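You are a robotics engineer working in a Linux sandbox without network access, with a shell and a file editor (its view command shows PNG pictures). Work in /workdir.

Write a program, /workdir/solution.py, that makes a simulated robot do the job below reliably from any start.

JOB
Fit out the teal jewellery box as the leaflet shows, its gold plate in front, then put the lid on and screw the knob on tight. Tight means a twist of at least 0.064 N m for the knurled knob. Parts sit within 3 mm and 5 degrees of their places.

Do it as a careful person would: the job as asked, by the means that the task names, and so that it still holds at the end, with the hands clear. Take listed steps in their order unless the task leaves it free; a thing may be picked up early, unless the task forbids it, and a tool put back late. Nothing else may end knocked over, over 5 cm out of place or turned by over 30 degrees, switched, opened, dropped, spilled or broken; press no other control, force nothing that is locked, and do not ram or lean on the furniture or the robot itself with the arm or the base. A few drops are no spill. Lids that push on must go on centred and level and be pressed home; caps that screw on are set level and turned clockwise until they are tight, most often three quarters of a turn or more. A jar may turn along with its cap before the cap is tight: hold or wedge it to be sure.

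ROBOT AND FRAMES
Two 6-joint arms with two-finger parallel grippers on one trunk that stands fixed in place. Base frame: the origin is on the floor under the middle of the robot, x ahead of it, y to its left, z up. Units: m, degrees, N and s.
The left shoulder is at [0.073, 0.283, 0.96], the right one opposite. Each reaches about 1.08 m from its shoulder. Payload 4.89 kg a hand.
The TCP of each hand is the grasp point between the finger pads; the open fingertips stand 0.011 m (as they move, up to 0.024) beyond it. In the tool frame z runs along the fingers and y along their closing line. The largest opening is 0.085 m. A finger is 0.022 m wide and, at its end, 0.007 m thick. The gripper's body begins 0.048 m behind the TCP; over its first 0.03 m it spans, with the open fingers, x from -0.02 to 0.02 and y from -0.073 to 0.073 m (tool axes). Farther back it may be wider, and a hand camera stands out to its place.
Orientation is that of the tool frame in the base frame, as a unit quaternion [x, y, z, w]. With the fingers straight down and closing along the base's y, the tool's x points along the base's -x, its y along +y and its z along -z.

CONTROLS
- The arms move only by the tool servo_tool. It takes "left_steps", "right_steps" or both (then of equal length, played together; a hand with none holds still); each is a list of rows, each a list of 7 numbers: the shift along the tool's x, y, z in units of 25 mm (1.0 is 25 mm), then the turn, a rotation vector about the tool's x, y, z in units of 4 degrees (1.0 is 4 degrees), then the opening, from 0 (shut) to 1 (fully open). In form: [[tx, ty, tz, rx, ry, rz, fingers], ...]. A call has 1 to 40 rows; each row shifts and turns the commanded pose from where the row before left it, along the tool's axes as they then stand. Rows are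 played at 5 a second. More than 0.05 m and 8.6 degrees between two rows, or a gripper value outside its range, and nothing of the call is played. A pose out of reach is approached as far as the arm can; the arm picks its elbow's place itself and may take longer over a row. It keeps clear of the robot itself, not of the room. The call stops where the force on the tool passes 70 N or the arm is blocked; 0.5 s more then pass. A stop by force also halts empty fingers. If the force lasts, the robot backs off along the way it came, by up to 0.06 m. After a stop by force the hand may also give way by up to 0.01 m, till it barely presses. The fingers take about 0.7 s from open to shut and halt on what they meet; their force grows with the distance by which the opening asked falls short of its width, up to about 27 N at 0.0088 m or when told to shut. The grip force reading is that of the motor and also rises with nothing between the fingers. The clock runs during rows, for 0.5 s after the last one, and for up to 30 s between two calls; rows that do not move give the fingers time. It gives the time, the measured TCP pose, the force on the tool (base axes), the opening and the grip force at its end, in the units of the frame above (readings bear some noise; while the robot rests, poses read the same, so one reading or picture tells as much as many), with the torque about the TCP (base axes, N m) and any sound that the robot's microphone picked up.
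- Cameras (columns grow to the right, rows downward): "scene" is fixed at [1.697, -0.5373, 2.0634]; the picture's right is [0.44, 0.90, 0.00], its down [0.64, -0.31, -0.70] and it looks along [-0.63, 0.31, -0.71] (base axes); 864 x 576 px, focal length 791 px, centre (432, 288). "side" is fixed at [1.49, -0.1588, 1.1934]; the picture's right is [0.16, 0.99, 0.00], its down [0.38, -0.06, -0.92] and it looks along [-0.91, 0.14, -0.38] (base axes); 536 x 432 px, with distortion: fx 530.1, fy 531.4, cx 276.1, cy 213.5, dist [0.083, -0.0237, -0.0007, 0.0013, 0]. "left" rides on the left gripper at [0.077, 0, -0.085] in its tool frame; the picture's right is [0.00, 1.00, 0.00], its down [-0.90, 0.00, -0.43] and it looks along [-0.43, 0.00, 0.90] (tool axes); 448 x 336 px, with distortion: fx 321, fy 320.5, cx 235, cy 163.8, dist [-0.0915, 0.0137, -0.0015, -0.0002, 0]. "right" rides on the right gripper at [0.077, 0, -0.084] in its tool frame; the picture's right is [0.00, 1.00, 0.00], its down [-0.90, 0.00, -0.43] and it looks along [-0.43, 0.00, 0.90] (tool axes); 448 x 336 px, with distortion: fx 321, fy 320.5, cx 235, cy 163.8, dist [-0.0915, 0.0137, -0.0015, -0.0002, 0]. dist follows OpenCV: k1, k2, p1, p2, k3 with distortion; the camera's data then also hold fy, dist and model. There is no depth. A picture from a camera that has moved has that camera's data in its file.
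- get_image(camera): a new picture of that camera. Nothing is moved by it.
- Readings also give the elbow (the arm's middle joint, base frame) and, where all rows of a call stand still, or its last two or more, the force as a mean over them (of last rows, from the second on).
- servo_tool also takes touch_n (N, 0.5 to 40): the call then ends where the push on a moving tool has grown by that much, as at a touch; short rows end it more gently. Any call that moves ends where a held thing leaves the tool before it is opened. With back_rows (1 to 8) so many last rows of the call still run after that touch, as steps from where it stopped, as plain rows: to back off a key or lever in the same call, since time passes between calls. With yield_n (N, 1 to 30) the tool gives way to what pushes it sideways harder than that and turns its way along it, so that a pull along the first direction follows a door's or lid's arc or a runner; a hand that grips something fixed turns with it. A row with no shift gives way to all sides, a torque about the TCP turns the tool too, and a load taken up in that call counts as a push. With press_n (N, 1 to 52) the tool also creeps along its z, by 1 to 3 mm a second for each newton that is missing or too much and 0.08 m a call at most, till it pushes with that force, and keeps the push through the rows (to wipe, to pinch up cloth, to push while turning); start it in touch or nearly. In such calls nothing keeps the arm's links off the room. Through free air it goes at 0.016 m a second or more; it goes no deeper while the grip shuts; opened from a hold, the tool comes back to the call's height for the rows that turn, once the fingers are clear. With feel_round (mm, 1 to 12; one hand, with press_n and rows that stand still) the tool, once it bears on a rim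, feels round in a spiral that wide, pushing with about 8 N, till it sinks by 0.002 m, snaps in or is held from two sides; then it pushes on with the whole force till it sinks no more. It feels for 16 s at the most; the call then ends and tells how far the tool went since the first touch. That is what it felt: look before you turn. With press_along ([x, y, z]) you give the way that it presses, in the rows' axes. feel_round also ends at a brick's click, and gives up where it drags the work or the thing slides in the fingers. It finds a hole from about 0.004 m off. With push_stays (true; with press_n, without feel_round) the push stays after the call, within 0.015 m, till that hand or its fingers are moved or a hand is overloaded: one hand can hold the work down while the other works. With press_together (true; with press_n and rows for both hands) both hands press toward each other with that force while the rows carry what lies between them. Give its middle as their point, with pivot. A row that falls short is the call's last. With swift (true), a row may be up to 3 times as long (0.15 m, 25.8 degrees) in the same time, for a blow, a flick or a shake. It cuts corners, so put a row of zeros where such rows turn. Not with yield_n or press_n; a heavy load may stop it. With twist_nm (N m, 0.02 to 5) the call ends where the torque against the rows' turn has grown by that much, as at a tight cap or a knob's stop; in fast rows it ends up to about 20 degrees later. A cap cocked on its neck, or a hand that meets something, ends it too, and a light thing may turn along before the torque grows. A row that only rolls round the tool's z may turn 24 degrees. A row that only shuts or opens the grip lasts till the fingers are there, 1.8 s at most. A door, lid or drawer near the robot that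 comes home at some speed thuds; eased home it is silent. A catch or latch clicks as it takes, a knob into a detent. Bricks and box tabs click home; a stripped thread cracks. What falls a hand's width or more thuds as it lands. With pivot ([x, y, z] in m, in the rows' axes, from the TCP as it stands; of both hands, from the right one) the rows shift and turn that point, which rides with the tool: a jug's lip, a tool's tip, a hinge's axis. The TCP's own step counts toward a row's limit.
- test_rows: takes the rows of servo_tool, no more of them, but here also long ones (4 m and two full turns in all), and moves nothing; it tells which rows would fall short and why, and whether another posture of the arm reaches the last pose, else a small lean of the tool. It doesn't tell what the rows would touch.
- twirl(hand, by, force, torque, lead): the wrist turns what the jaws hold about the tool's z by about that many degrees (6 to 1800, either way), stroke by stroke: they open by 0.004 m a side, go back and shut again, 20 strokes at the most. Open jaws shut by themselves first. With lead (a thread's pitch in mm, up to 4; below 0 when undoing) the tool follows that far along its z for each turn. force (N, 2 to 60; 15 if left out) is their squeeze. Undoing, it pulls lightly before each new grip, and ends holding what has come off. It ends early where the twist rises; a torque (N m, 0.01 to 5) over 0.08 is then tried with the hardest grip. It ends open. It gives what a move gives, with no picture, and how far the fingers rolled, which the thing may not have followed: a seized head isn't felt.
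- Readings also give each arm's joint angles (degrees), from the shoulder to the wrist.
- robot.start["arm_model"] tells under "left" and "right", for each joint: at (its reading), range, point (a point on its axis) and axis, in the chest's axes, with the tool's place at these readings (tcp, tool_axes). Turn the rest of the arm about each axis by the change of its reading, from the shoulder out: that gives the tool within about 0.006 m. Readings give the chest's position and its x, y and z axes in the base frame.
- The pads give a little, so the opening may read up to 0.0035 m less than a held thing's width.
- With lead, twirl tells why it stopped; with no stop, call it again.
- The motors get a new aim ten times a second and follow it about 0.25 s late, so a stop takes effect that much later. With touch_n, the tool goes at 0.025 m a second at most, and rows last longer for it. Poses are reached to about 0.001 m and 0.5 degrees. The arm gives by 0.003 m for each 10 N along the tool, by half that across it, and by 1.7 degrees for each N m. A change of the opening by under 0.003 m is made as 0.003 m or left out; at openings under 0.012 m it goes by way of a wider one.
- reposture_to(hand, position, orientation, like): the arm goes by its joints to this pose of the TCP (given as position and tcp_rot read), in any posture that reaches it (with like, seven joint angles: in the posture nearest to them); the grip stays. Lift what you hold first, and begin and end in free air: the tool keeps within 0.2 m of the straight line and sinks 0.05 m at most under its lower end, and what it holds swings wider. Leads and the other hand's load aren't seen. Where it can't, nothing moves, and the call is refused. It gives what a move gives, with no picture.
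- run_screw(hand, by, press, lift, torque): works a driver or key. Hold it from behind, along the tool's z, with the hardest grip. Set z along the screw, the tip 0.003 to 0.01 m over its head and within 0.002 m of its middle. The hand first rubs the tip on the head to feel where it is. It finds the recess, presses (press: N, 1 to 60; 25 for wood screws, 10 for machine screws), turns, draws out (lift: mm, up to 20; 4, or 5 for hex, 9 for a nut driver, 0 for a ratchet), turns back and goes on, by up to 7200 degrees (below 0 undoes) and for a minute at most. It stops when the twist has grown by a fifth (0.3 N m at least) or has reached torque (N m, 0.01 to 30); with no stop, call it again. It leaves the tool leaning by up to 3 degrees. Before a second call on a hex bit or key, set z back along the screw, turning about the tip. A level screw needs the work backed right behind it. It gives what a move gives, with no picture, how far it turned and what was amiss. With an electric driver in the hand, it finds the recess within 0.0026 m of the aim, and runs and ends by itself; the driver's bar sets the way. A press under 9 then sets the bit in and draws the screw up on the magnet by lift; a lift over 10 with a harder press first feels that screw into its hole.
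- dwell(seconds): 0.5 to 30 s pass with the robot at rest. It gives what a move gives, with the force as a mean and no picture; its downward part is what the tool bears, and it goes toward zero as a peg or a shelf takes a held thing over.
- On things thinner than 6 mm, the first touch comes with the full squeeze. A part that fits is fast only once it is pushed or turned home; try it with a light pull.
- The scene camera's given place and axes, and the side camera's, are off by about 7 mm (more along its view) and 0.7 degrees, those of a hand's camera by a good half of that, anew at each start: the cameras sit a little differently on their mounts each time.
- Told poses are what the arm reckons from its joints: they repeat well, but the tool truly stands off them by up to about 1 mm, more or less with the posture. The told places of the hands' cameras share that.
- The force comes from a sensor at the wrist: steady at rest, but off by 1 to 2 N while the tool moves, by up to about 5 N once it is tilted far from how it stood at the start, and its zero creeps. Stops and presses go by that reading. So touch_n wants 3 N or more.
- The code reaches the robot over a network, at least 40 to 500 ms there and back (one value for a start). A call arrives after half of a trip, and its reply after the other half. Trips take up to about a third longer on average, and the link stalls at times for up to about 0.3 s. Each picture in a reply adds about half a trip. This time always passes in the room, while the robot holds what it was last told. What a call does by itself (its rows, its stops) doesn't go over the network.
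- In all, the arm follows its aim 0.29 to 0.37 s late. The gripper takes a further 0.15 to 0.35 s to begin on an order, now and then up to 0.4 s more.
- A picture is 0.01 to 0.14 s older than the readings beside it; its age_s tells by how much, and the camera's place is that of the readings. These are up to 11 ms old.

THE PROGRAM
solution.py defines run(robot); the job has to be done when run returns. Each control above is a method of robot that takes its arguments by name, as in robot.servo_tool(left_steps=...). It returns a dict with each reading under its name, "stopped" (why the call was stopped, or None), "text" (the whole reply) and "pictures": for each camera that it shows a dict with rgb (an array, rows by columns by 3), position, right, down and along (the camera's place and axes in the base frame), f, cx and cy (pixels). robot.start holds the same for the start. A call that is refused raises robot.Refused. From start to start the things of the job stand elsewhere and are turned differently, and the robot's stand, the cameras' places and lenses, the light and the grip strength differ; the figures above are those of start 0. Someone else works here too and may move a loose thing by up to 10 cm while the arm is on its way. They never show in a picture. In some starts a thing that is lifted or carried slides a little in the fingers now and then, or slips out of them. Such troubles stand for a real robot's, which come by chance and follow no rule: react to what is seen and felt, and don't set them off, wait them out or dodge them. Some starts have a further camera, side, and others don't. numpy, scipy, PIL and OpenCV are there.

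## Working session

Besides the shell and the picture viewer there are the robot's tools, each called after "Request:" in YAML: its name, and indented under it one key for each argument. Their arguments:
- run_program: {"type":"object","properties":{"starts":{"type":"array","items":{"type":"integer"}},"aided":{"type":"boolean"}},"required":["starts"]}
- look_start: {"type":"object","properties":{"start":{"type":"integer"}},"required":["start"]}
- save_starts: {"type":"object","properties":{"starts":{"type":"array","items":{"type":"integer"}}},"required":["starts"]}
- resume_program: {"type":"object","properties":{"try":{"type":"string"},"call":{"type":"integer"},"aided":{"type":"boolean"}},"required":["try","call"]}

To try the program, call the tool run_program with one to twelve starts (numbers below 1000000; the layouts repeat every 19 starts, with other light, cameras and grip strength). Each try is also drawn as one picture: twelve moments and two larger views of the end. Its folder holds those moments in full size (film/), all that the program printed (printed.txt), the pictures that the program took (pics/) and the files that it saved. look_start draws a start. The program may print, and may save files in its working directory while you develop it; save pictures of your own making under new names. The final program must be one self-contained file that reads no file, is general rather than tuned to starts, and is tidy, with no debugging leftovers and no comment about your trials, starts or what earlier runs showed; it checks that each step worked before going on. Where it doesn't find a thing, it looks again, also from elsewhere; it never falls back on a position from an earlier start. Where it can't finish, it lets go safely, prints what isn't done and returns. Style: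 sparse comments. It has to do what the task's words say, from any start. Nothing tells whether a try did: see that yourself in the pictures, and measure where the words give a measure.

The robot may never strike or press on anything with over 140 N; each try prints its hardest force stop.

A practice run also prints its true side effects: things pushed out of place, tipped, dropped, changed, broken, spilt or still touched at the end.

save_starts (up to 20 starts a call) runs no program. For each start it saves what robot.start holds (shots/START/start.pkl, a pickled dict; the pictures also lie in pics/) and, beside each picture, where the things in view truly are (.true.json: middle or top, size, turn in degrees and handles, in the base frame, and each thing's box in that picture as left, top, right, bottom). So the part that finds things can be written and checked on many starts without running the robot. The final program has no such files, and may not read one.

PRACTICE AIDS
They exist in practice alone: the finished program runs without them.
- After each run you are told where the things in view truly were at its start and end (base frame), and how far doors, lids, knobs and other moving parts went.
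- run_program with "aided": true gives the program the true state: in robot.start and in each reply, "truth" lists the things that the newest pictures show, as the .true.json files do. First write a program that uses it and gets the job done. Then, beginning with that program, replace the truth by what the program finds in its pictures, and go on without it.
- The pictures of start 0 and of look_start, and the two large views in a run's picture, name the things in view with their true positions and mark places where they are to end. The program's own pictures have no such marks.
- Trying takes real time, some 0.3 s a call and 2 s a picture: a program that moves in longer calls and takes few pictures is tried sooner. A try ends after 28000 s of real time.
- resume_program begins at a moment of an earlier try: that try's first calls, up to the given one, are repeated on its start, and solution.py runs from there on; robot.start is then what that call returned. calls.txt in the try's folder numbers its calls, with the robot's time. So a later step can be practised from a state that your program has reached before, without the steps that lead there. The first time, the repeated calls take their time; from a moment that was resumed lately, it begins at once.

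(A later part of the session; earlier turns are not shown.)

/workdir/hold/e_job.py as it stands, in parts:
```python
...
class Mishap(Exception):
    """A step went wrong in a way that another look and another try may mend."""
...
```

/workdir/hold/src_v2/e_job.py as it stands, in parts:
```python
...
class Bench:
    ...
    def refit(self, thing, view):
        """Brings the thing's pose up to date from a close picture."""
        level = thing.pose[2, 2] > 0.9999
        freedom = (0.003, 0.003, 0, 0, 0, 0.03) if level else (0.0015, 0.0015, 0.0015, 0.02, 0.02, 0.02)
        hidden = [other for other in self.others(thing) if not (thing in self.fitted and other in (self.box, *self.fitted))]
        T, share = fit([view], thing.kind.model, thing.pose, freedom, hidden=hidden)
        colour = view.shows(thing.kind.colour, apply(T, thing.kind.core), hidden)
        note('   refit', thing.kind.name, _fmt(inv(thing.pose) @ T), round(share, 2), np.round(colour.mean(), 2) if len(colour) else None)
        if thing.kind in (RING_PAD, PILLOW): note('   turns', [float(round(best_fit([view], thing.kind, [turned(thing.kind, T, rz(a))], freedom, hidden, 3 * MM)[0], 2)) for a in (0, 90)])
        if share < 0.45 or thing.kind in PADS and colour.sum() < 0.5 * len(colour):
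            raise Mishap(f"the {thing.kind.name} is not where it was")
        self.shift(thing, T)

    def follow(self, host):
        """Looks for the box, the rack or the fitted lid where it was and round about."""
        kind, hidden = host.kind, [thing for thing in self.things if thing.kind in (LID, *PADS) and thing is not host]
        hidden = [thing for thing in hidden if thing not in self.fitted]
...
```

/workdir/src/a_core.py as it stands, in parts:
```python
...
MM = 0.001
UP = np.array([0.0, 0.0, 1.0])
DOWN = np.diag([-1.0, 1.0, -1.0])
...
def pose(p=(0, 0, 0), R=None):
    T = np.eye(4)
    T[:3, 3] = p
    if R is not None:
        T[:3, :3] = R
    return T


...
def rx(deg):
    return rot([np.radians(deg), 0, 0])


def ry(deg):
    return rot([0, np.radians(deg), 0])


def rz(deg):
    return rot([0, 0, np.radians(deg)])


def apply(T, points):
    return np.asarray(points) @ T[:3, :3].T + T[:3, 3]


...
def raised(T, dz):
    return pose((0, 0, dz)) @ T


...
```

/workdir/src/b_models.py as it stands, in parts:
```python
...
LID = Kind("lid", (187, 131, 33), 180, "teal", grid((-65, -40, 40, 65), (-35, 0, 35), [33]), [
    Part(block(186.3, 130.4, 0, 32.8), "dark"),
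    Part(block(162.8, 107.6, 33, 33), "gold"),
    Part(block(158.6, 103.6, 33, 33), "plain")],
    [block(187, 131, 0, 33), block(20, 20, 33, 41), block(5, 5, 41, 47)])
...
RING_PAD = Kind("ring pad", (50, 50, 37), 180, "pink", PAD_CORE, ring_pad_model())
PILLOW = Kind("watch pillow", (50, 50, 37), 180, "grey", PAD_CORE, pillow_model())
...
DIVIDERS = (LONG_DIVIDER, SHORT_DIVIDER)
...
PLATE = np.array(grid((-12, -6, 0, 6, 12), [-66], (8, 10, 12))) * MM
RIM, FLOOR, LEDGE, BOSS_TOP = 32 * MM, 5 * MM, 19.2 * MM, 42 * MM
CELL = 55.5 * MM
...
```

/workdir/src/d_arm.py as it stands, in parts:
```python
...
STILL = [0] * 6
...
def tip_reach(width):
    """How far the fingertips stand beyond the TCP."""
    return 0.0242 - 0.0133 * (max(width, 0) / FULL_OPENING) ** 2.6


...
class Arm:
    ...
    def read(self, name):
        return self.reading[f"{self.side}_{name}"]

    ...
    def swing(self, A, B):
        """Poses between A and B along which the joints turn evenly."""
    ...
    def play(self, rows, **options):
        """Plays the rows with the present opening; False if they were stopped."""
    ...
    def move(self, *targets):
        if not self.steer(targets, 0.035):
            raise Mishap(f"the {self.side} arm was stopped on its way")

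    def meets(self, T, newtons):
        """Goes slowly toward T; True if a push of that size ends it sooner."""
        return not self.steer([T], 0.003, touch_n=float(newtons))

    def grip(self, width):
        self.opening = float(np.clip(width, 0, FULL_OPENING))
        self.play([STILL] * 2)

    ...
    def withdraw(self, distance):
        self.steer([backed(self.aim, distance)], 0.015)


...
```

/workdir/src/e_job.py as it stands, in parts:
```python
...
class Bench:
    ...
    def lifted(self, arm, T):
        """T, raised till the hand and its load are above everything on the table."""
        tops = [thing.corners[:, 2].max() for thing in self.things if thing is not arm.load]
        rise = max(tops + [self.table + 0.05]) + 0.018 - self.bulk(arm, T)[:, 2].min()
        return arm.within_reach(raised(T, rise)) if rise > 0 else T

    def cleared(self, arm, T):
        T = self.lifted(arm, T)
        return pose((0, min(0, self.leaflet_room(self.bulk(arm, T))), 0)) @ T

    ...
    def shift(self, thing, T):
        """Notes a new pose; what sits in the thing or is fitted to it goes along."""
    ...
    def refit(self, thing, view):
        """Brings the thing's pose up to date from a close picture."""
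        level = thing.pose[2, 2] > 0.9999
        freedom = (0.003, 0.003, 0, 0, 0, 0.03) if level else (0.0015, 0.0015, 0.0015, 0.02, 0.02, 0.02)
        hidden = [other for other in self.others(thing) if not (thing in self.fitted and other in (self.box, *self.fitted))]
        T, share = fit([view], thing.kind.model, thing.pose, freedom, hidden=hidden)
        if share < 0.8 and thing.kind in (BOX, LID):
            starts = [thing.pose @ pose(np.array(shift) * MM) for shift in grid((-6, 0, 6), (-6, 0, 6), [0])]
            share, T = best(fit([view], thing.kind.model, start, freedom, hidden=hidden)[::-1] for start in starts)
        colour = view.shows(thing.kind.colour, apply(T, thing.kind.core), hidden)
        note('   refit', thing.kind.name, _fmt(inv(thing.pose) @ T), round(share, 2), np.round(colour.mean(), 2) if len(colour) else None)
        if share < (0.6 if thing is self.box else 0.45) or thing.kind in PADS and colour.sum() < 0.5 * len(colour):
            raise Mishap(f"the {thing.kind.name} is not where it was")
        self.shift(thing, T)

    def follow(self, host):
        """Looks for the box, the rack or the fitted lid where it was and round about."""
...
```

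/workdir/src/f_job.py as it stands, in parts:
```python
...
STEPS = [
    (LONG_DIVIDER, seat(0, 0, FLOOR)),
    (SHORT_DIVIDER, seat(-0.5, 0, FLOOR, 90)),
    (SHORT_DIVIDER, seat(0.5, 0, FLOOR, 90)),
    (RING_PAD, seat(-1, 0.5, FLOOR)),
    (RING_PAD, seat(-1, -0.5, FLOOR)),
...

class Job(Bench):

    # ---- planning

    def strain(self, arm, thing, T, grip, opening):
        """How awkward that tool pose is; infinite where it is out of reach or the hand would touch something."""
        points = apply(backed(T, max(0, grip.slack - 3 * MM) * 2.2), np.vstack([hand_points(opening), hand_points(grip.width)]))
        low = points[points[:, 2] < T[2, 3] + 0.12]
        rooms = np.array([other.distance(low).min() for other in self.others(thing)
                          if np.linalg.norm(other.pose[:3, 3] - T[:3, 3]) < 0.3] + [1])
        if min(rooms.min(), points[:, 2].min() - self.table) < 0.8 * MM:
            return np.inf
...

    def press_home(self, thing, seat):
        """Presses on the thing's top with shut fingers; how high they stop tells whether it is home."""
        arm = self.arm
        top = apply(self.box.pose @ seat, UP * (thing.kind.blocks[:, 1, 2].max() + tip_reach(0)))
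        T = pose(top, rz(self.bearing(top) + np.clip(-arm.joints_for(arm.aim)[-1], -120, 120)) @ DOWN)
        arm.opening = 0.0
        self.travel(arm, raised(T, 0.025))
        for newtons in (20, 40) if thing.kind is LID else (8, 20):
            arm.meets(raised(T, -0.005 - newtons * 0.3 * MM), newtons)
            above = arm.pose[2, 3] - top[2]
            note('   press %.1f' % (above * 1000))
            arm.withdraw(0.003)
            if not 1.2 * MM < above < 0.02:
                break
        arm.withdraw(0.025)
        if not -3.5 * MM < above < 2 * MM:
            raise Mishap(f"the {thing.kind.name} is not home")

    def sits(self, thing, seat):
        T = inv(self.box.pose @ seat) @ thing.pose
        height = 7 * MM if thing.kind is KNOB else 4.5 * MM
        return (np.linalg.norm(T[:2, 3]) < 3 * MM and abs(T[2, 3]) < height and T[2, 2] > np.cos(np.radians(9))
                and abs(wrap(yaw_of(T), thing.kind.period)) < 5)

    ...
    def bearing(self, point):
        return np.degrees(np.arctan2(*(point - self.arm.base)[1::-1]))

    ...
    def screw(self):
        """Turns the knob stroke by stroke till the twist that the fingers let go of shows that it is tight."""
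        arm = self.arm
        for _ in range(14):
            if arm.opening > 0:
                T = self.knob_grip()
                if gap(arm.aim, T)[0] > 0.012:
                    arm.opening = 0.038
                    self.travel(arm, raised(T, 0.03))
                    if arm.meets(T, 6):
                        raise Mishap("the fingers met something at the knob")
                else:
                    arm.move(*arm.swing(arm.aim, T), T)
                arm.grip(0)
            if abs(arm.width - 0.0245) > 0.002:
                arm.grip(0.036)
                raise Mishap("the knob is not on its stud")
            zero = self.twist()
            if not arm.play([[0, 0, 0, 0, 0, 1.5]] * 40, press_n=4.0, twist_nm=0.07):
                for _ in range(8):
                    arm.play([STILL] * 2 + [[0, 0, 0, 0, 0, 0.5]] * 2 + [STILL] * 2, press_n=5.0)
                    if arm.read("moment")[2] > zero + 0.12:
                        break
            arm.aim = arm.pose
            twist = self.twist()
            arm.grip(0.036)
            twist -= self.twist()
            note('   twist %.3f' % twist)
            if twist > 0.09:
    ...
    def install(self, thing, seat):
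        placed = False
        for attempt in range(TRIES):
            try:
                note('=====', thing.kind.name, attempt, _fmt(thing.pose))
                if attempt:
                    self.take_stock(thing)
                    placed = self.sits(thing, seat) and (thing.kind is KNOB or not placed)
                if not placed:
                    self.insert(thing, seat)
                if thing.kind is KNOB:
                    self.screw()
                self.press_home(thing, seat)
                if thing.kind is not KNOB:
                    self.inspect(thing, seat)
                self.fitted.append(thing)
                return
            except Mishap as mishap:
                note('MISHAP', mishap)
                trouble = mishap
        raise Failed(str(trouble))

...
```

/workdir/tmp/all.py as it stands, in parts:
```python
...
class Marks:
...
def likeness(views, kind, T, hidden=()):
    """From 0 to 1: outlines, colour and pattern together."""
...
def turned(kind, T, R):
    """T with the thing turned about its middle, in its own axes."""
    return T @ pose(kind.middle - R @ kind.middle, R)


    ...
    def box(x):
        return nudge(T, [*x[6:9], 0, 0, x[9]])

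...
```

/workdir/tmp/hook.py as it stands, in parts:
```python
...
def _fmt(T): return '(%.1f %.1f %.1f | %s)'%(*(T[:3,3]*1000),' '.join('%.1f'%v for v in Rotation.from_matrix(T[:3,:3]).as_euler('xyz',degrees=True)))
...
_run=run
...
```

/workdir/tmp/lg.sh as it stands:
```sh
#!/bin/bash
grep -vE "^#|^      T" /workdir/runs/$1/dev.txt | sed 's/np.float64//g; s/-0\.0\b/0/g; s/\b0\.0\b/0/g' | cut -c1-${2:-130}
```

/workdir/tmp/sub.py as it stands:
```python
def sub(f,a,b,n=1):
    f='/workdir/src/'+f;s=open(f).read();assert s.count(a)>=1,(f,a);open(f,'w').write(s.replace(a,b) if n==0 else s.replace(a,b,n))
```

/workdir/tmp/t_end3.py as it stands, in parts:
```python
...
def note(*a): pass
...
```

Request:
run_program:
  starts: [0,1,9,10,13]
  aided: true

```text
start 0: the program ran to its end; ended at 734 s after 335 calls; force stops 0; side effects: none; picture: runs/023_start0/film.png
truly, at the start (base frame, m): teal jewellery box middle [0.633, 0.068, 0.756], turned 1.0 degrees; long divider middle [0.421, 0.19, 0.761], turned 16.0 degrees; short divider middle [0.441, 0.119, 0.761], turned 16.0 degrees; short divider middle [0.431, 0.155, 0.761], turned 16.0 degrees; ring pad middle [0.369, -0.014, 0.758], turned 22.0 degrees; ring pad middle [0.923, -0.021, 0.758], turned -179.0 degrees; watch pillow middle [0.776, -0.076, 0.758], turned 130.0 degrees; earring pad middle [0.563, -0.103, 0.758], turned -163.0 degrees; teal box lid middle [0.926, 0.112, 0.763], turned 0.0 degrees; knurled knob middle [0.673, -0.081, 0.749], turned 37.0 degrees; leaflet middle [0.631, 0.36, 0.873], turned 4.0 degrees; divider rack middle [0.431, 0.155, 0.749], turned 16.0 degrees
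truly, at the end (base frame, m): teal jewellery box middle [0.633, 0.067, 0.756], turned 1.0 degrees; long divider middle [0.633, 0.067, 0.758], turned 1.0 degrees; short divider middle [0.605, 0.067, 0.758], turned 90.0 degrees; short divider middle [0.661, 0.067, 0.758], turned 92.0 degrees; ring pad middle [0.576, 0.094, 0.763], turned 0.0 degrees; ring pad middle [0.577, 0.039, 0.763], turned -179.0 degrees; watch pillow middle [0.633, 0.038, 0.763], turned -2.0 degrees; earring pad middle [0.688, 0.095, 0.763], turned -180.0 degrees; teal box lid middle [0.633, 0.066, 0.781], turned -179.0 degrees; knurled knob middle [0.633, 0.066, 0.809], turned 41.0 degrees
truly, parts that move: red gift tray left inner wall turns from 90 (shut) to 0 (open) degrees: 0 at the start, 0 to 0 on the way, 0 at the end; red gift tray left wall top turns from 90 (shut) to 0 (open) degrees: 0 at the start, 0 to 0 on the way, 0 at the end; red gift tray left back ear turns from 90 (shut) to 0 (open) degrees: 0 at the start, 0 to 0 on the way, 0 at the end; red gift tray left outer wall turns from 90 (shut) to 0 (open) degrees: 0 at the start, 0 to 0 on the way, 0 at the end

start 1: the program ran to its end; ended at 805 s after 366 calls; force stops 0; side effects: none; picture: runs/023_start1/film.png
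truly, at the start (base frame, m): teal jewellery box middle [0.6, 0.024, 0.756], turned -179.0 degrees; long divider middle [0.38, 0.167, 0.761], turned -13.0 degrees; short divider middle [0.364, 0.095, 0.761], turned -13.0 degrees; short divider middle [0.372, 0.131, 0.761], turned -13.0 degrees; ring pad middle [0.521, 0.15, 0.758], turned -18.0 degrees; ring pad middle [0.775, -0.09, 0.758], turned -114.0 degrees; watch pillow middle [0.859, -0.136, 0.758], turned 155.0 degrees; earring pad middle [0.404, 0.003, 0.758], turned 153.0 degrees; teal box lid middle [0.854, 0.079, 0.763], turned 9.0 degrees; knurled knob middle [0.698, -0.143, 0.749], turned -158.0 degrees; leaflet middle [0.655, 0.336, 0.873], turned -3.0 degrees; divider rack middle [0.372, 0.131, 0.749], turned -13.0 degrees
truly, at the end (base frame, m): teal jewellery box middle [0.599, 0.022, 0.756], turned -179.0 degrees; long divider middle [0.599, 0.022, 0.758], turned -179.0 degrees; short divider middle [0.627, 0.023, 0.758], turned -89.0 degrees; short divider middle [0.57, 0.021, 0.758], turned -89.0 degrees; ring pad middle [0.655, -0.005, 0.763], turned 1.0 degrees; ring pad middle [0.654, 0.051, 0.763], turned -178.0 degrees; watch pillow middle [0.599, 0.051, 0.763], turned 2.0 degrees; earring pad middle [0.543, -0.007, 0.763], turned -180.0 degrees; teal box lid middle [0.6, 0.023, 0.781], turned 1.0 degrees; knurled knob middle [0.6, 0.023, 0.809], turned 83.0 degrees
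truly, parts that move: red gift tray left inner wall turns from 90 (shut) to 0 (open) degrees: 0 at the start, 0 to 0 on the way, 0 at the end
solution.py:1362: UserWarning: Gimbal lock detected. Setting third angle to zero since it is not possible to uniquely determine all angles.
  plan = self.plan(arm, thing, GRIPS[thing.kind], places, self.table)

start 9: the program ran to its end; ended at 654 s after 305 calls; force stops 0; side effects: none; picture: runs/023_start9/film.png
truly, at the start (base frame, m): teal jewellery box middle [0.674, 0.151, 0.756], turned 7.0 degrees; long divider middle [0.439, 0.189, 0.761], turned -15.0 degrees; short divider middle [0.42, 0.117, 0.761], turned -15.0 degrees; short divider middle [0.43, 0.153, 0.761], turned -15.0 degrees; ring pad middle [0.431, 0.276, 0.758], turned -136.0 degrees; ring pad middle [0.814, -0.025, 0.758], turned 85.0 degrees; watch pillow middle [1.005, -0.033, 0.758], turned 7.0 degrees; earring pad middle [0.525, -0.024, 0.758], turned -52.0 degrees; teal box lid middle [0.911, 0.127, 0.763], turned -17.0 degrees; knurled knob middle [0.647, -0.065, 0.749], turned 105.0 degrees; leaflet middle [0.612, 0.454, 0.873], turned 2.0 degrees; divider rack middle [0.43, 0.153, 0.749], turned -15.0 degrees
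truly, at the end (base frame, m): teal jewellery box middle [0.677, 0.151, 0.756], turned 7.0 degrees; long divider middle [0.677, 0.152, 0.758], turned -173.0 degrees; short divider middle [0.649, 0.148, 0.758], turned -83.0 degrees; short divider middle [0.705, 0.155, 0.758], turned -83.0 degrees; ring pad middle [0.617, 0.172, 0.763], turned -173.0 degrees; ring pad middle [0.625, 0.116, 0.763], turned -173.0 degrees; watch pillow middle [0.681, 0.125, 0.763], turned 8.0 degrees; earring pad middle [0.728, 0.187, 0.763], turned -83.0 degrees; teal box lid middle [0.676, 0.152, 0.781], turned 7.0 degrees; knurled knob middle [0.676, 0.152, 0.809], turned 2.0 degrees
truly, parts that move: red gift tray left inner wall turns from 90 (shut) to 0 (open) degrees: 0 at the start, 0 to 0 on the way, 0 at the end; red gift tray left front ear turns from 90 (shut) to 0 (open) degrees: 0 at the start, 0 to 0 on the way, 0 at the end; red gift tray left wall top turns from 90 (shut) to 0 (open) degrees: 0 at the start, 0 to 0 on the way, 0 at the end; red gift tray left outer wall turns from 90 (shut) to 0 (open) degrees: 0 at the start, 0 to 0 on the way, 0 at the end; red gift tray left back ear turns from 90 (shut) to 0 (open) degrees: 0 at the start, 0 to 0 on the way, 0 at the end

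start 10: the program ran to its end; ended at 625 s after 304 calls; force stops 0; side effects: none; picture: runs/023_start10/film.png
truly, at the start (base frame, m): teal jewellery box middle [0.628, 0.073, 0.756], turned -164.0 degrees; long divider middle [0.385, 0.156, 0.761], turned 6.0 degrees; short divider middle [0.393, 0.083, 0.761], turned 6.0 degrees; short divider middle [0.389, 0.119, 0.761], turned 6.0 degrees; ring pad middle [0.402, -0.082, 0.758], turned 93.0 degrees; ring pad middle [0.628, -0.13, 0.758], turned 154.0 degrees; watch pillow middle [0.871, -0.097, 0.758], turned -140.0 degrees; earring pad middle [0.49, -0.074, 0.758], turned -109.0 degrees; teal box lid middle [0.896, 0.064, 0.763], turned -20.0 degrees; knurled knob middle [0.622, -0.061, 0.749], turned 111.0 degrees; leaflet middle [0.733, 0.323, 0.873], turned 11.0 degrees; divider rack middle [0.389, 0.119, 0.749], turned 6.0 degrees
truly, at the end (base frame, m): teal jewellery box middle [0.628, 0.072, 0.756], turned -164.0 degrees; long divider middle [0.628, 0.072, 0.758], turned 16.0 degrees; short divider middle [0.655, 0.08, 0.758], turned 106.0 degrees; short divider middle [0.601, 0.065, 0.758], turned 107.0 degrees; ring pad middle [0.689, 0.06, 0.763], turned -164.0 degrees; ring pad middle [0.673, 0.114, 0.763], turned -164.0 degrees; watch pillow middle [0.621, 0.1, 0.763], turned -164.0 degrees; earring pad middle [0.582, 0.03, 0.763], turned -74.0 degrees; teal box lid middle [0.627, 0.072, 0.781], turned -164.0 degrees; knurled knob middle [0.627, 0.072, 0.809], turned 86.0 degrees
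truly, parts that move: red gift tray left inner wall turns from 90 (shut) to 0 (open) degrees: 0 at the start, 0 to 0 on the way, 0 at the end; red gift tray left wall top turns from 90 (shut) to 0 (open) degrees: 0 at the start, 0 to 0 on the way, 0 at the end; red gift tray left front ear turns from 90 (shut) to 0 (open) degrees: 0 at the start, 0 to 0 on the way, 0 at the end; red gift tray left back ear turns from 90 (shut) to 0 (open) degrees: 0 at the start, 0 to 0 on the way, 0 at the end; red gift tray left outer wall turns from 90 (shut) to 0 (open) degrees: 0 at the start, 0 to 0 on the way, 0 at the end

start 13: the program ran to its end; ended at 883 s after 355 calls; force stops 0; side effects: none; picture: runs/023_start13/film.png
truly, at the start (base frame, m): teal jewellery box middle [0.679, 0.133, 0.756], turned 1.0 degrees; long divider middle [0.457, 0.221, 0.761], turned -2.0 degrees; short divider middle [0.455, 0.147, 0.761], turned -2.0 degrees; short divider middle [0.456, 0.184, 0.761], turned -2.0 degrees; ring pad middle [0.378, -0.016, 0.758], turned 131.0 degrees; ring pad middle [0.859, 0.01, 0.758], turned 0.0 degrees; watch pillow middle [0.733, 0.257, 0.758], turned 13.0 degrees; earring pad middle [0.48, 0.077, 0.758], turned 22.0 degrees; teal box lid middle [0.944, 0.176, 0.763], turned -97.0 degrees; knurled knob middle [0.779, -0.004, 0.749], turned 173.0 degrees; leaflet middle [0.702, 0.44, 0.873], turned 5.0 degrees; divider rack middle [0.456, 0.184, 0.749], turned -2.0 degrees
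truly, at the end (base frame, m): teal jewellery box middle [0.679, 0.134, 0.756], turned 1.0 degrees; long divider middle [0.679, 0.134, 0.758], turned -179.0 degrees; short divider middle [0.651, 0.133, 0.758], turned -89.0 degrees; short divider middle [0.707, 0.134, 0.758], turned -89.0 degrees; ring pad middle [0.622, 0.161, 0.763], turned -180.0 degrees; ring pad middle [0.624, 0.105, 0.763], turned 1.0 degrees; watch pillow middle [0.679, 0.106, 0.763], turned 2.0 degrees; earring pad middle [0.733, 0.162, 0.763], turned 1.0 degrees; teal box lid middle [0.679, 0.134, 0.781], turned 1.0 degrees; knurled knob middle [0.679, 0.134, 0.809], turned 161.0 degrees
truly, parts that move: red gift tray left inner wall turns from 90 (shut) to 0 (open) degrees: 0 at the start, 0 to 0 on the way, 0 at the end; red gift tray left wall top turns from 90 (shut) to 0 (open) degrees: 0 at the start, 0 to 0 on the way, 0 at the end; red gift tray left back ear turns from 90 (shut) to 0 (open) degrees: 0 at the start, 0 to 0 on the way, 0 at the end; red gift tray left outer wall turns from 90 (shut) to 0 (open) degrees: 0 at the start, 0 to 0 on the way, 0 at the end
```

```bash
cd /workdir; cat > tmp/sm.sh <<'E'
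#!/bin/bash
# short summary per run
for d in /workdir/runs/$1_start*; do
python3 - $d <<'P'
import sys,re
out=[];cur=None
for l in open(sys.argv[1]+'/dev.txt'):
    w=l.split()
    if l.startswith('====='):
        m=re.match(r'===== (.*?) (\d+) ',l);out.append('|'+''.join(x[0] for x in m[1].split())+('' if m[2]=='0' else m[2]))
    elif l.startswith('MISHAP'): out.append('!['+' '.join(w[1:])[:45]+']')
    elif l.startswith('   slid'): out.append('s')
    elif l.startswith('   peck'): out.append('p')
    elif l.startswith('   plan') and (w[1]=='left' or w[4]=='inf'): out.append(' %s:%s '%(w[1][0].upper(),w[4]))
    elif l.startswith('   locate'): out.append(' loc'+re.search(r'\] ([\d.]+)',l)[1])
    elif l.startswith('   press'): out.append(' '+w[1])
    elif l.startswith('   inspect'): out.append(' i'+w[-1])
    elif l.startswith('   twist'): out.append('t' if float(w[1])<0.03 else ' T'+w[1])
    elif l.startswith(('Traceback','cpu')): out.append(' '+l.strip()[:9])
print(sys.argv[1].split('/')[-1],''.join(out))
P
done
E
chmod +x tmp/sm.sh; tmp/sm.sh 023
```

```text
023_start0 |ld![the long divider has slipped out]|ld1 loc0.89s 0.7 i0.92|sds 0.6 i0.6|sds 0.6 i0.6|rpp 0.7 i0.97|rpp 0.6 i0.96|wpp 0.1 i0.39|epp 0.4 i0.91|l![the lid has slipped out]|l1 loc0.73p -0.7 i0.92|ktttttt T0.110 -0.4 cpu 28.56
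023_start1 |lds 0.9 i0.7|sds 1.2 i0.59|sds 0.8 i0.59|rpp 1.1 i0.95|rp![the ring pad is not where it was]|rp1 loc0.91p 0.6 i0.94|wpp 0.3 i0.64|epp 1.0 i0.95|lp -0.3 i0.86|k![the knob has slipped out]|k1 loc0.91 R:inf  loc0.89 R:inf  loc0.96tttttt T0.225 -0.1 cpu 46.32
023_start10 |ldss -0.4 i0.84|sds -0.5 i0.59|sds -0.7 i0.58|rpp -0.4 i0.94|rpp -0.6 i0.92|wpp -0.9 i0.33|epp -0.5 i0.96|lp -1.8 i0.91|ktttttt T0.170 -1.5 cpu 17.12
023_start13 |ld![the long divider has slipped out]|ld1 loc0.85ss 1.6 1.4 i0.83|sds 1.5 1.6 i0.59|sds 1.4 1.5 i0.6|rpp 1.7 1.8 i0.94|rpp 1.7 1.6 i0.96|wpp 1.0 i0.32|epp 1.2 1.4 i0.88|l![the lid has slipped out]|l1 loc0.85p 0.1 i0.9|kttttt T0.035 T0.120 0.5 cpu 29.81
023_start9 |ldss 1.1 i0.87|sds 1.1 i0.58|sds 1.0 i0.57|rpp 1.0 i0.95|rpp 1.0 i0.97|wpp 0.6 i0.48|epp 1.1 i0.9|lp -0.3 i0.93|ktttttt T0.170 0.3 cpu 16.86
```

View /workdir/runs/023_start0/film.png

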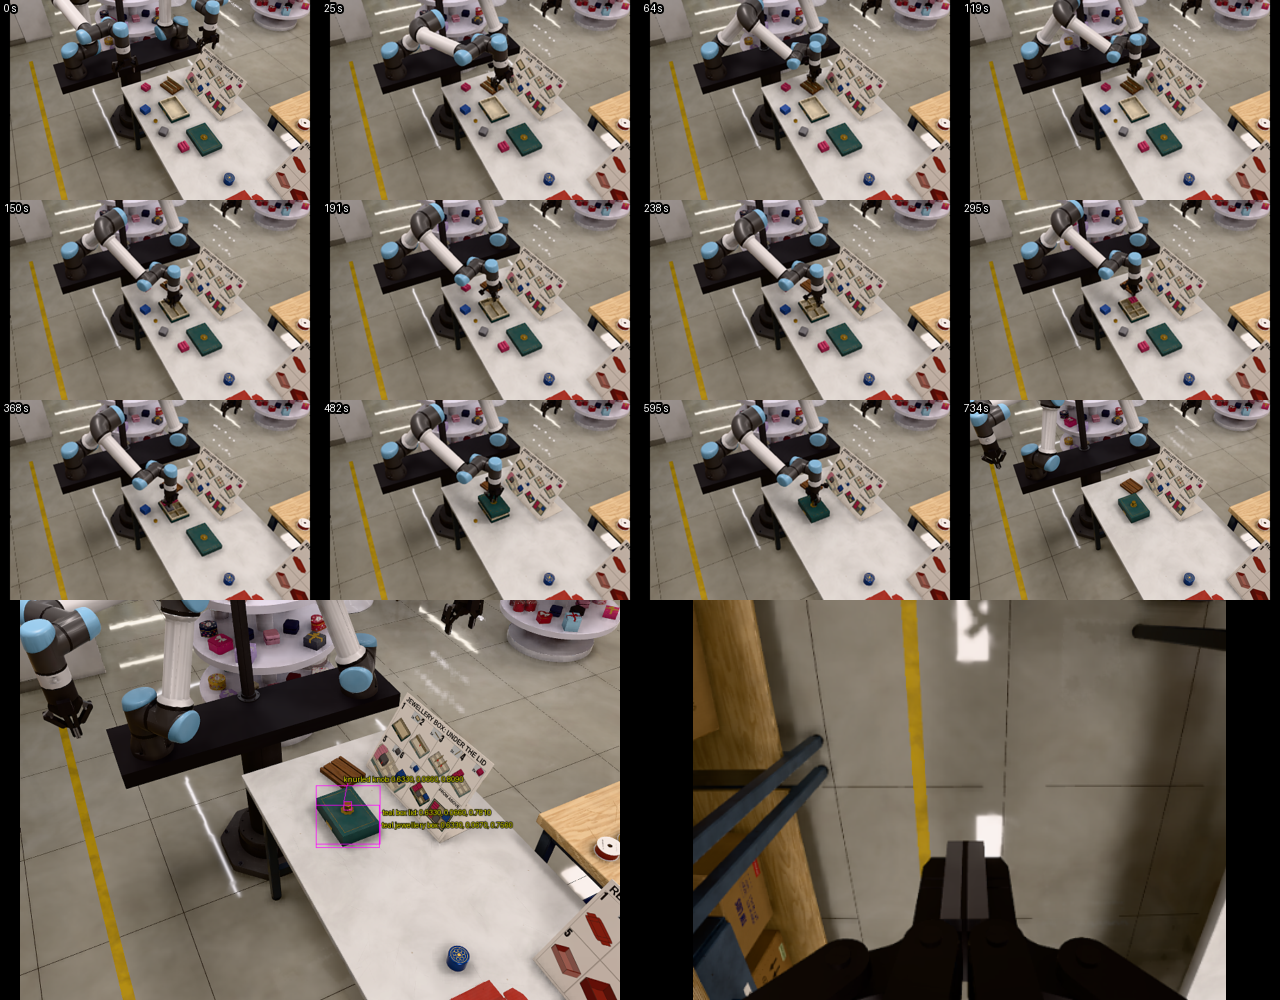

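```bash
cd /workdir && for s in 1 10 13; do grep -n -B12 -E "twist 0\.[12]" runs/023_start$s/dev.txt | grep -v "      T" | sed -E 's/\[0\.[0-9]+, -?0\.[0-9]+, (0\.[0-9]+)\]/\1/' | cut -c1-210 | tail -9; done;  for s in 9 10 13; do tmp/lg.sh 023_start$s 110 | awk '/===== long/{f=1} /===== short/{f=0} f' | grep -E "^      |end|slid|refit box"; echo; done
```

```text
573-#352 t=777.3 r servo n=6 {'press_n': 5.0} 0.8284 F [-0.8, -0.9, 6.7] M [-0.03, 0.15, 0.11] w 0.0243 33.3 
575-#353 t=779.2 r servo n=6 {'press_n': 5.0} 0.8284 F [-0.4, -0.9, 4.7] M [0.01, 0.11, 0.11] w 0.0243 33.7 
577-#354 t=781.2 r servo n=6 {'press_n': 5.0} 0.8283 F [0.2, -0.6, 4.4] M [0.02, 0.11, 0.24] w 0.024 33.9 
579-#355 t=782.2 r servo n=1  0.8283 F [0.2, -0.6, 4.4] M [0.01, 0.1, 0.22] w 0.024 34.0 
580-#356 t=783.1 r servo n=1  0.8283 F [0.4, -0.2, 4.4] M [-0.03, 0.13, 0.23] w 0.024 34.1 
581-#357 t=785.1 r servo n=2  0.8284 F [0.6, 0.0, 0.2] M [-0.01, 0.09, 0.01] w 0.0365 0.0 
582-#358 t=786.1 r servo n=1  0.8284 F [0.7, 0.2, 0.1] M [-0.06, 0.12, 0.0] w 0.0365 0.1 
583-#359 t=787.0 r servo n=1  0.8284 F [0.7, 0.1, 0.3] M [-0.02, 0.13, 0.0] w 0.0365 0.0 
584:   twist 0.225
491-#290 t=596.7 r servo n=6 {'press_n': 5.0} 0.8279 F [-1.7, -0.5, 5.4] M [-0.06, -0.11, 0.09] w 0.0245 37.4 
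493-#291 t=598.7 r servo n=6 {'press_n': 5.0} 0.8279 F [-0.7, 0.5, 5.6] M [-0.2, 0.01, 0.12] w 0.0245 36.9 
495-#292 t=600.7 r servo n=6 {'press_n': 5.0} 0.8279 F [-0.8, -0.6, 5.3] M [-0.06, -0.03, 0.18] w 0.0245 36.9 
497-#293 t=601.6 r servo n=1  0.8279 F [-0.9, -0.7, 5.3] M [-0.03, -0.06, 0.17] w 0.0245 36.5 
498-#294 t=602.5 r servo n=1  0.8279 F [-0.9, -0.6, 5.5] M [-0.05, -0.05, 0.17] w 0.0245 36.5 
499-#295 t=604.5 r servo n=2  0.8279 F [-0.3, 0.0, 0.9] M [0.0, -0.07, -0.01] w 0.0365 0.0 
500-#296 t=605.5 r servo n=1  0.8279 F [-0.5, 0.0, 0.8] M [-0.01, -0.11, 0.0] w 0.0365 0.1 
501-#297 t=606.5 r servo n=1  0.8279 F [-0.3, 0.2, 0.7] M [-0.03, -0.07, 0.0] w 0.0365 0.0 
502:   twist 0.170
557-#341 t=847.5 r servo n=1  0.8246 F [0.2, 0.9, 0.3] M [-0.1, 0.01, 0.03] w 0.0243 22.9 
558-#342 t=852.0 r servo n=40 {'press_n': 4.0, 'twist_nm': 0.07} 0.8244 F [-0.7, 0.5, 0.1] M [-0.05, -0.06, -0.07] w 0.0243 22.8 stopped in row 17 (right hand): the torque grew by the amount asked; the commande
560-#343 t=854.2 r servo n=6 {'press_n': 5.0} 0.8243 F [-1.3, -0.9, 5.4] M [-0.04, 0.04, 0.15] w 0.0243 23.1 
562-#344 t=855.5 r servo n=1  0.8243 F [-1.2, -0.9, 5.7] M [-0.04, 0.06, 0.14] w 0.0243 22.2 
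563-#345 t=856.8 r servo n=1  0.8243 F [-1.7, -1.0, 5.8] M [-0.02, -0.01, 0.14] w 0.0243 22.6 
564-#346 t=859.1 r servo n=2  0.8243 F [-0.3, 0.1, -0.2] M [0.0, -0.05, 0.02] w 0.0365 0.1 
565-#347 t=860.4 r servo n=1  0.8244 F [0.0, 0.5, 0.1] M [-0.04, 0.0, 0.02] w 0.0365 0.1 
566-#348 t=861.6 r servo n=1  0.8244 F [-0.1, 0.4, 0.0] M [-0.02, -0.02, 0.02] w 0.0365 0.2 
567:   twist 0.120
   refit box (0 -0.2 0 | 0 0 0) 0.98 1.0
   slid -0.3
   refit box (0.1 0.1 0 | 0 0 0) 0.96 1.0
   end (-0.2 0 0 | 0 0 0) 0.88
      (-1.6 -0.5 29.9 | 0.1 2.8 0.1) [0.7, 0.1, -0.7] [-0.01, 0.1, 0]
      (-1.6 -0.5 29.9 | 0.1 2.8 0.1) [0.7, 0.1, -0.7] [-0.01, 0.1, 0]
      (-1.6 -0.5 29.9 | 0.1 2.8 0.1) [0.7, 0.1, -0.7] [-0.01, 0.1, 0]
   slid -0.1
   refit box (0.1 0.3 0 | 0 0 -0.1) 0.83 1.0
   end (-0.2 0.1 0 | 0 0 0) 0.89
      (-1.6 0.1 27.0 | 0.1 3.1 0.1) [0.2, 0, 0] [0.01, 0.03, 0.01]
      (1.2 -0.2 27.2 | 0.1 3.2 0.1) [0.7, 0.2, 0] [-0.01, 0.07, 0]
      (0.8 0.2 22.1 | -0.4 -0.1 -0.3) [0.2, -0.2, 0.1] [0.04, 0.03, 0.02]
      (-0.1 0.4 -0.2 | 0.3 0 -0.2) [-1.3, -0.4, 4.7] [-0.02, 0.01, -0.02]
   refit box (-0.5 0 0 | 0 0 -0.3) 0.97 1.0

   refit box (0 0.2 0 | 0 0 0) 0.96 1.0
   slid 0.6
   refit box (-0.2 0 0 | 0 0 0) 0.95 1.0
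   end (0.2 -0.2 0 | 0 0 0) 0.97
      (1.0 -0.2 29.5 | -0.2 -2.8 0) [0.1, 0.2, -0.2] [-0.01, 0.01, 0]
      (1.0 -0.2 29.5 | -0.2 -2.8 0) [0.1, 0.2, -0.2] [-0.01, 0.01, 0]
      (1.0 -0.2 29.5 | -0.2 -2.8 0) [0.1, 0.2, -0.2] [-0.01, 0.01, 0]
   slid 0
   refit box (0.1 -0.1 0 | 0 0 0) 0.94 1.0
   end (0.1 -0.2 0 | 0 0 0) 0.96
      (1.1 0.2 27.3 | -0.2 -2.8 0) [0.5, 0.4, 1.1] [-0.06, 0.08, 0.01]
      (-0.7 -0.3 27.5 | -0.1 -3.5 0) [0.4, 0.7, 0.6] [-0.03, 0.03, -0.01]
      (-0.6 -0.1 21.7 | 0.1 -0.1 0) [0, 0.7, 0.5] [-0.1, 0, 0]
      (-0.4 -0.1 0.1 | -0.4 -0.1 0) [0.3, 0.6, 1.0] [-0.14, 0.16, 0]
   refit box (0.5 -0.2 0 | 0 0 0) 0.95 1.0

   refit box (0.1 0.2 0 | 0 0 0) 0.99 1.0
   slid 1.3
   refit box (-0.1 0.3 0 | 0 0 0) 0.99 1.0
   end (0.5 -0.2 0 | 0 0 0) 0.95
      (-1.4 -0.1 30.2 | -0.3 2.9 -0.3) [-0.2, -0.1, 0] [-0.03, 0, 0.02]
      (-1.4 -0.1 30.2 | -0.3 2.9 -0.3) [-0.2, -0.1, 0] [-0.03, 0, 0.02]
      (-1.4 -0.1 30.2 | -0.3 2.9 -0.3) [-0.2, -0.1, 0] [-0.03, 0, 0.02]
   slid -0.1
   refit box (-0.1 0.3 0 | 0 0 0) 1.0 1.0
   end (0.1 -0.2 0 | 0 0 0) 0.96
      (-1.8 0.1 26.8 | 0 3.0 0) [0.3, 0.7, -0.4] [-0.07, 0.04, 0.03]
      (1.0 -0.3 27.1 | 0.1 3.0 0) [1.4, -0.1, 0.1] [0, 0.03, 0.04]
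      (1.1 0.5 21.7 | -0.3 0.3 -0.4) [0.1, 1.0, 0] [-0.09, 0.01, 0.03]
      (0.4 0.2 -0.1 | 0 0.1 -0.4) [-1.0, -0.2, 3.8] [-0.03, -0.04, 0.04]
   refit box (-0.7 -0.5 0 | 0 0 -0.2) 0.99 1.0
```

```bash
cd /workdir && python3 - <<'E'
exec(open('tmp/sub.py').read())
sub('b_models.py','5 * MM, 19.2 * MM, 42 * MM','5 * MM, 18.2 * MM, 42 * MM')
s=open('src/f_job.py').read()
a=s.index('    def press_home(');b=s.index('    def sits(')
s=s[:a]+'''    def press(self, point, *forces):
        """Presses there with shut fingers, harder if they stop a little high; gives how far above it they stop."""
        arm = self.arm
        yaw = self.bearing(point) + np.clip(-arm.read("joint angles")[-1], -120, 120)
        T = pose(point + UP * tip_reach(0), rz(yaw) @ DOWN)
        arm.opening = 0.0
        self.travel(arm, raised(T, 0.03))
        for newtons in forces:
            arm.meets(raised(T, -0.005 - newtons * 0.3 * MM), newtons)
            above = arm.pose[2, 3] - T[2, 3]
            note('   press %.1f' % (above * 1000))
            arm.withdraw(0.003)
            if not MM < above < 0.02:
                break
        arm.withdraw(0.03)
        return above

    def gauge(self):
        """Feels the box's floor, since heights from pictures alone are a little off."""
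        above = self.press(apply(self.box.pose, UP * FLOOR), 8)
        if abs(above) > 4 * MM:
            raise Mishap("the box's floor was not felt")
        self.gauged = True
        self.table += above
        self.camera.error[:3] -= above * self.mount[2, :3]
        for thing in self.things:
            thing.pose = raised(thing.pose, above)

    def press_home(self, thing, seat):
        top = apply(self.box.pose @ seat, UP * thing.kind.blocks[:, 1, 2].max())
        if not -3 * MM < self.press(top, *((20, 40) if thing.kind is LID else (8, 20))) < 1.8 * MM:
            raise Mishap(f"the {thing.kind.name} is not home")

'''+s[b:]
open('src/f_job.py','w').write(s)
sub('f_job.py','''                if not placed:
                    self.insert''','''                if not self.gauged:
                    self.gauge()
                if not placed:
                    self.insert''')
sub('f_job.py','''class Job(Bench):

''','''class Job(Bench):
    gauged = False

''')
sub('f_job.py','''                for _ in range(8):
                    arm.play([STILL] * 2 + [[0, 0, 0, 0, 0, 0.5]] * 2 + [STILL] * 2, press_n=5.0)''','''                for _ in range(14):
                    arm.play([STILL] * 2 + [[0, 0, 0, 0, 0, 0.6]] + [STILL] * 2, press_n=5.0)''')
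sub('e_job.py','''        self.shift(thing, T)

    def follow''','''        if thing.kind in (RING_PAD, PILLOW):
            right, wrong = (likeness([view], thing.kind, turned(thing.kind, T, rz(turn)), hidden) for turn in (0, 90))
            note('   turns', round(right, 2), round(wrong, 2))
            if wrong > right + 0.15:
                raise Mishap(f"the {thing.kind.name} lies the other way round")
        self.shift(thing, T)

    def follow''')
E
cat > tmp/x_drop.py <<'E'
def _dev(robot):
    import zlib
    rng=np.random.default_rng(zlib.crc32(robot.start['pictures']['right']['rgb'].tobytes())+SALT)
    todo=SCRIPT(rng);note('SCRIPT',[(i,round(f,2),t) for i,f,t in todo])
    travel=Job.travel
    def t(self,arm,T):
        d=next((d for d in todo if d[0]==len(self.fitted)),None)
        if d and arm.load and arm is self.arm:
            todo.remove(d);_,f,tilt=d
            A,B=self.lifted(arm,arm.aim),self.lifted(arm,T)
            route=[A]+[self.cleared(arm,U) for U in arm.swing(A,B)]+[B]
            k=max(1,int(round(f*len(route))));route=route[:k]
            E=pose(np.append(rng.normal(0,0.008,2),0))@route[-1]
            if tilt: E=raised(E,0.02)@pose(R=rx(tilt) if arm.load.kind in DIVIDERS else ry(tilt))
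            arm.move(*route,E)
            load=arm.load;arm.load=None;arm.grip(arm.hold.width+0.02);arm.load=load;note('INJECT',load.kind.name,_fmt(load.pose))
            arm.grip(0)
        return travel(self,arm,T)
    Job.travel=t
    if STOP<9: del STEPS[STOP:]
    _run(robot)
E
cat > tmp/s_div.py <<'E'
SALT=0;STOP=3
def SCRIPT(rng):
    U=rng.uniform
    return [(0,U(0.3,0.7),0),(1,U(0.3,0.7),0),(2,U(0.3,0.7),0)]
E
./build.sh x_drop s_div
```

```text
(no output)
```

Request:
run_program:
  starts: [2,3,4]
  aided: true

```text
start 2: the program ran to its end; ended at 526 s after 216 calls; force stops 0; side effects: none; picture: runs/024_start2/film.png
truly, at the start (base frame, m): teal jewellery box middle [0.631, 0.049, 0.756], turned -2.0 degrees; long divider middle [0.376, 0.15, 0.761], turned 0.0 degrees; short divider middle [0.376, 0.076, 0.761], turned 0.0 degrees; short divider middle [0.376, 0.113, 0.761], turned 0.0 degrees; ring pad middle [0.474, -0.024, 0.758], turned 66.0 degrees; ring pad middle [0.961, -0.102, 0.758], turned 76.0 degrees; watch pillow middle [0.801, -0.092, 0.758], turned -131.0 degrees; earring pad middle [0.39, -0.142, 0.758], turned -154.0 degrees; teal box lid middle [0.864, 0.094, 0.763], turned 2.0 degrees; knurled knob middle [0.662, -0.076, 0.749], turned 101.0 degrees; leaflet middle [0.549, 0.315, 0.873], turned -9.0 degrees; divider rack middle [0.376, 0.113, 0.749], turned 0.0 degrees
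truly, at the end (base frame, m): teal jewellery box middle [0.632, 0.048, 0.756], turned -2.0 degrees; long divider middle [0.631, 0.048, 0.758], turned -2.0 degrees; short divider middle [0.604, 0.049, 0.758], turned -92.0 degrees; short divider middle [0.659, 0.047, 0.758], turned 88.0 degrees; ring pad middle [0.474, -0.024, 0.758], turned 66.0 degrees; ring pad middle [0.961, -0.102, 0.758], turned 76.0 degrees; watch pillow middle [0.801, -0.092, 0.758], turned -131.0 degrees; earring pad middle [0.39, -0.142, 0.758], turned -154.0 degrees; teal box lid middle [0.864, 0.094, 0.763], turned 2.0 degrees; knurled knob middle [0.662, -0.076, 0.749], turned 101.0 degrees

start 3: the program ran to its end; ended at 492 s after 203 calls; force stops 0; side effects: none; picture: runs/024_start3/film.png
truly, at the start (base frame, m): teal jewellery box middle [0.614, 0.106, 0.756], turned 7.0 degrees; long divider middle [0.401, 0.205, 0.761], turned -29.0 degrees; short divider middle [0.365, 0.141, 0.761], turned -29.0 degrees; short divider middle [0.383, 0.173, 0.761], turned -29.0 degrees; ring pad middle [0.376, -0.095, 0.758], turned -76.0 degrees; ring pad middle [0.947, -0.041, 0.758], turned 103.0 degrees; watch pillow middle [0.78, -0.118, 0.758], turned 100.0 degrees; earring pad middle [0.686, -0.108, 0.758], turned 44.0 degrees; teal box lid middle [0.87, 0.153, 0.763], turned 158.0 degrees; knurled knob middle [0.655, -0.036, 0.749], turned 45.0 degrees; leaflet middle [0.614, 0.395, 0.873], turned 0.0 degrees; divider rack middle [0.383, 0.173, 0.749], turned -29.0 degrees
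truly, at the end (base frame, m): teal jewellery box middle [0.614, 0.105, 0.756], turned 7.0 degrees; long divider middle [0.614, 0.105, 0.758], turned -173.0 degrees; short divider middle [0.587, 0.102, 0.758], turned -83.0 degrees; short divider middle [0.642, 0.109, 0.758], turned -83.0 degrees; ring pad middle [0.376, -0.095, 0.758], turned -76.0 degrees; ring pad middle [0.947, -0.041, 0.758], turned 103.0 degrees; watch pillow middle [0.78, -0.118, 0.758], turned 100.0 degrees; earring pad middle [0.686, -0.108, 0.758], turned 44.0 degrees; teal box lid middle [0.87, 0.153, 0.763], turned 158.0 degrees; knurled knob middle [0.655, -0.036, 0.749], turned 45.0 degrees

start 4: the program ran to its end; ended at 445 s after 189 calls; force stops 0; side effects: none; picture: runs/024_start4/film.png
truly, at the start (base frame, m): teal jewellery box middle [0.648, 0.017, 0.756], turned -91.0 degrees; long divider middle [0.41, 0.083, 0.761], turned 23.0 degrees; short divider middle [0.439, 0.015, 0.761], turned 23.0 degrees; short divider middle [0.424, 0.049, 0.761], turned 23.0 degrees; ring pad middle [0.515, -0.207, 0.758], turned 23.0 degrees; ring pad middle [0.82, -0.206, 0.758], turned 145.0 degrees; watch pillow middle [0.907, -0.112, 0.758], turned -27.0 degrees; earring pad middle [0.708, -0.193, 0.758], turned -106.0 degrees; teal box lid middle [0.825, 0.034, 0.763], turned -87.0 degrees; knurled knob middle [0.798, -0.102, 0.749], turned 100.0 degrees; leaflet middle [0.67, 0.306, 0.873], turned 0.0 degrees; divider rack middle [0.424, 0.049, 0.749], turned 23.0 degrees
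truly, at the end (base frame, m): teal jewellery box middle [0.646, 0.017, 0.756], turned -91.0 degrees; long divider middle [0.646, 0.017, 0.758], turned 89.0 degrees; short divider middle [0.647, 0.045, 0.758], turned -1.0 degrees; short divider middle [0.646, -0.011, 0.758], turned -1.0 degrees; ring pad middle [0.515, -0.207, 0.758], turned 23.0 degrees; ring pad middle [0.82, -0.206, 0.758], turned 145.0 degrees; watch pillow middle [0.907, -0.112, 0.758], turned -27.0 degrees; earring pad middle [0.708, -0.193, 0.758], turned -106.0 degrees; teal box lid middle [0.825, 0.034, 0.763], turned -87.0 degrees; knurled knob middle [0.798, -0.102, 0.749], turned 100.0 degrees
```

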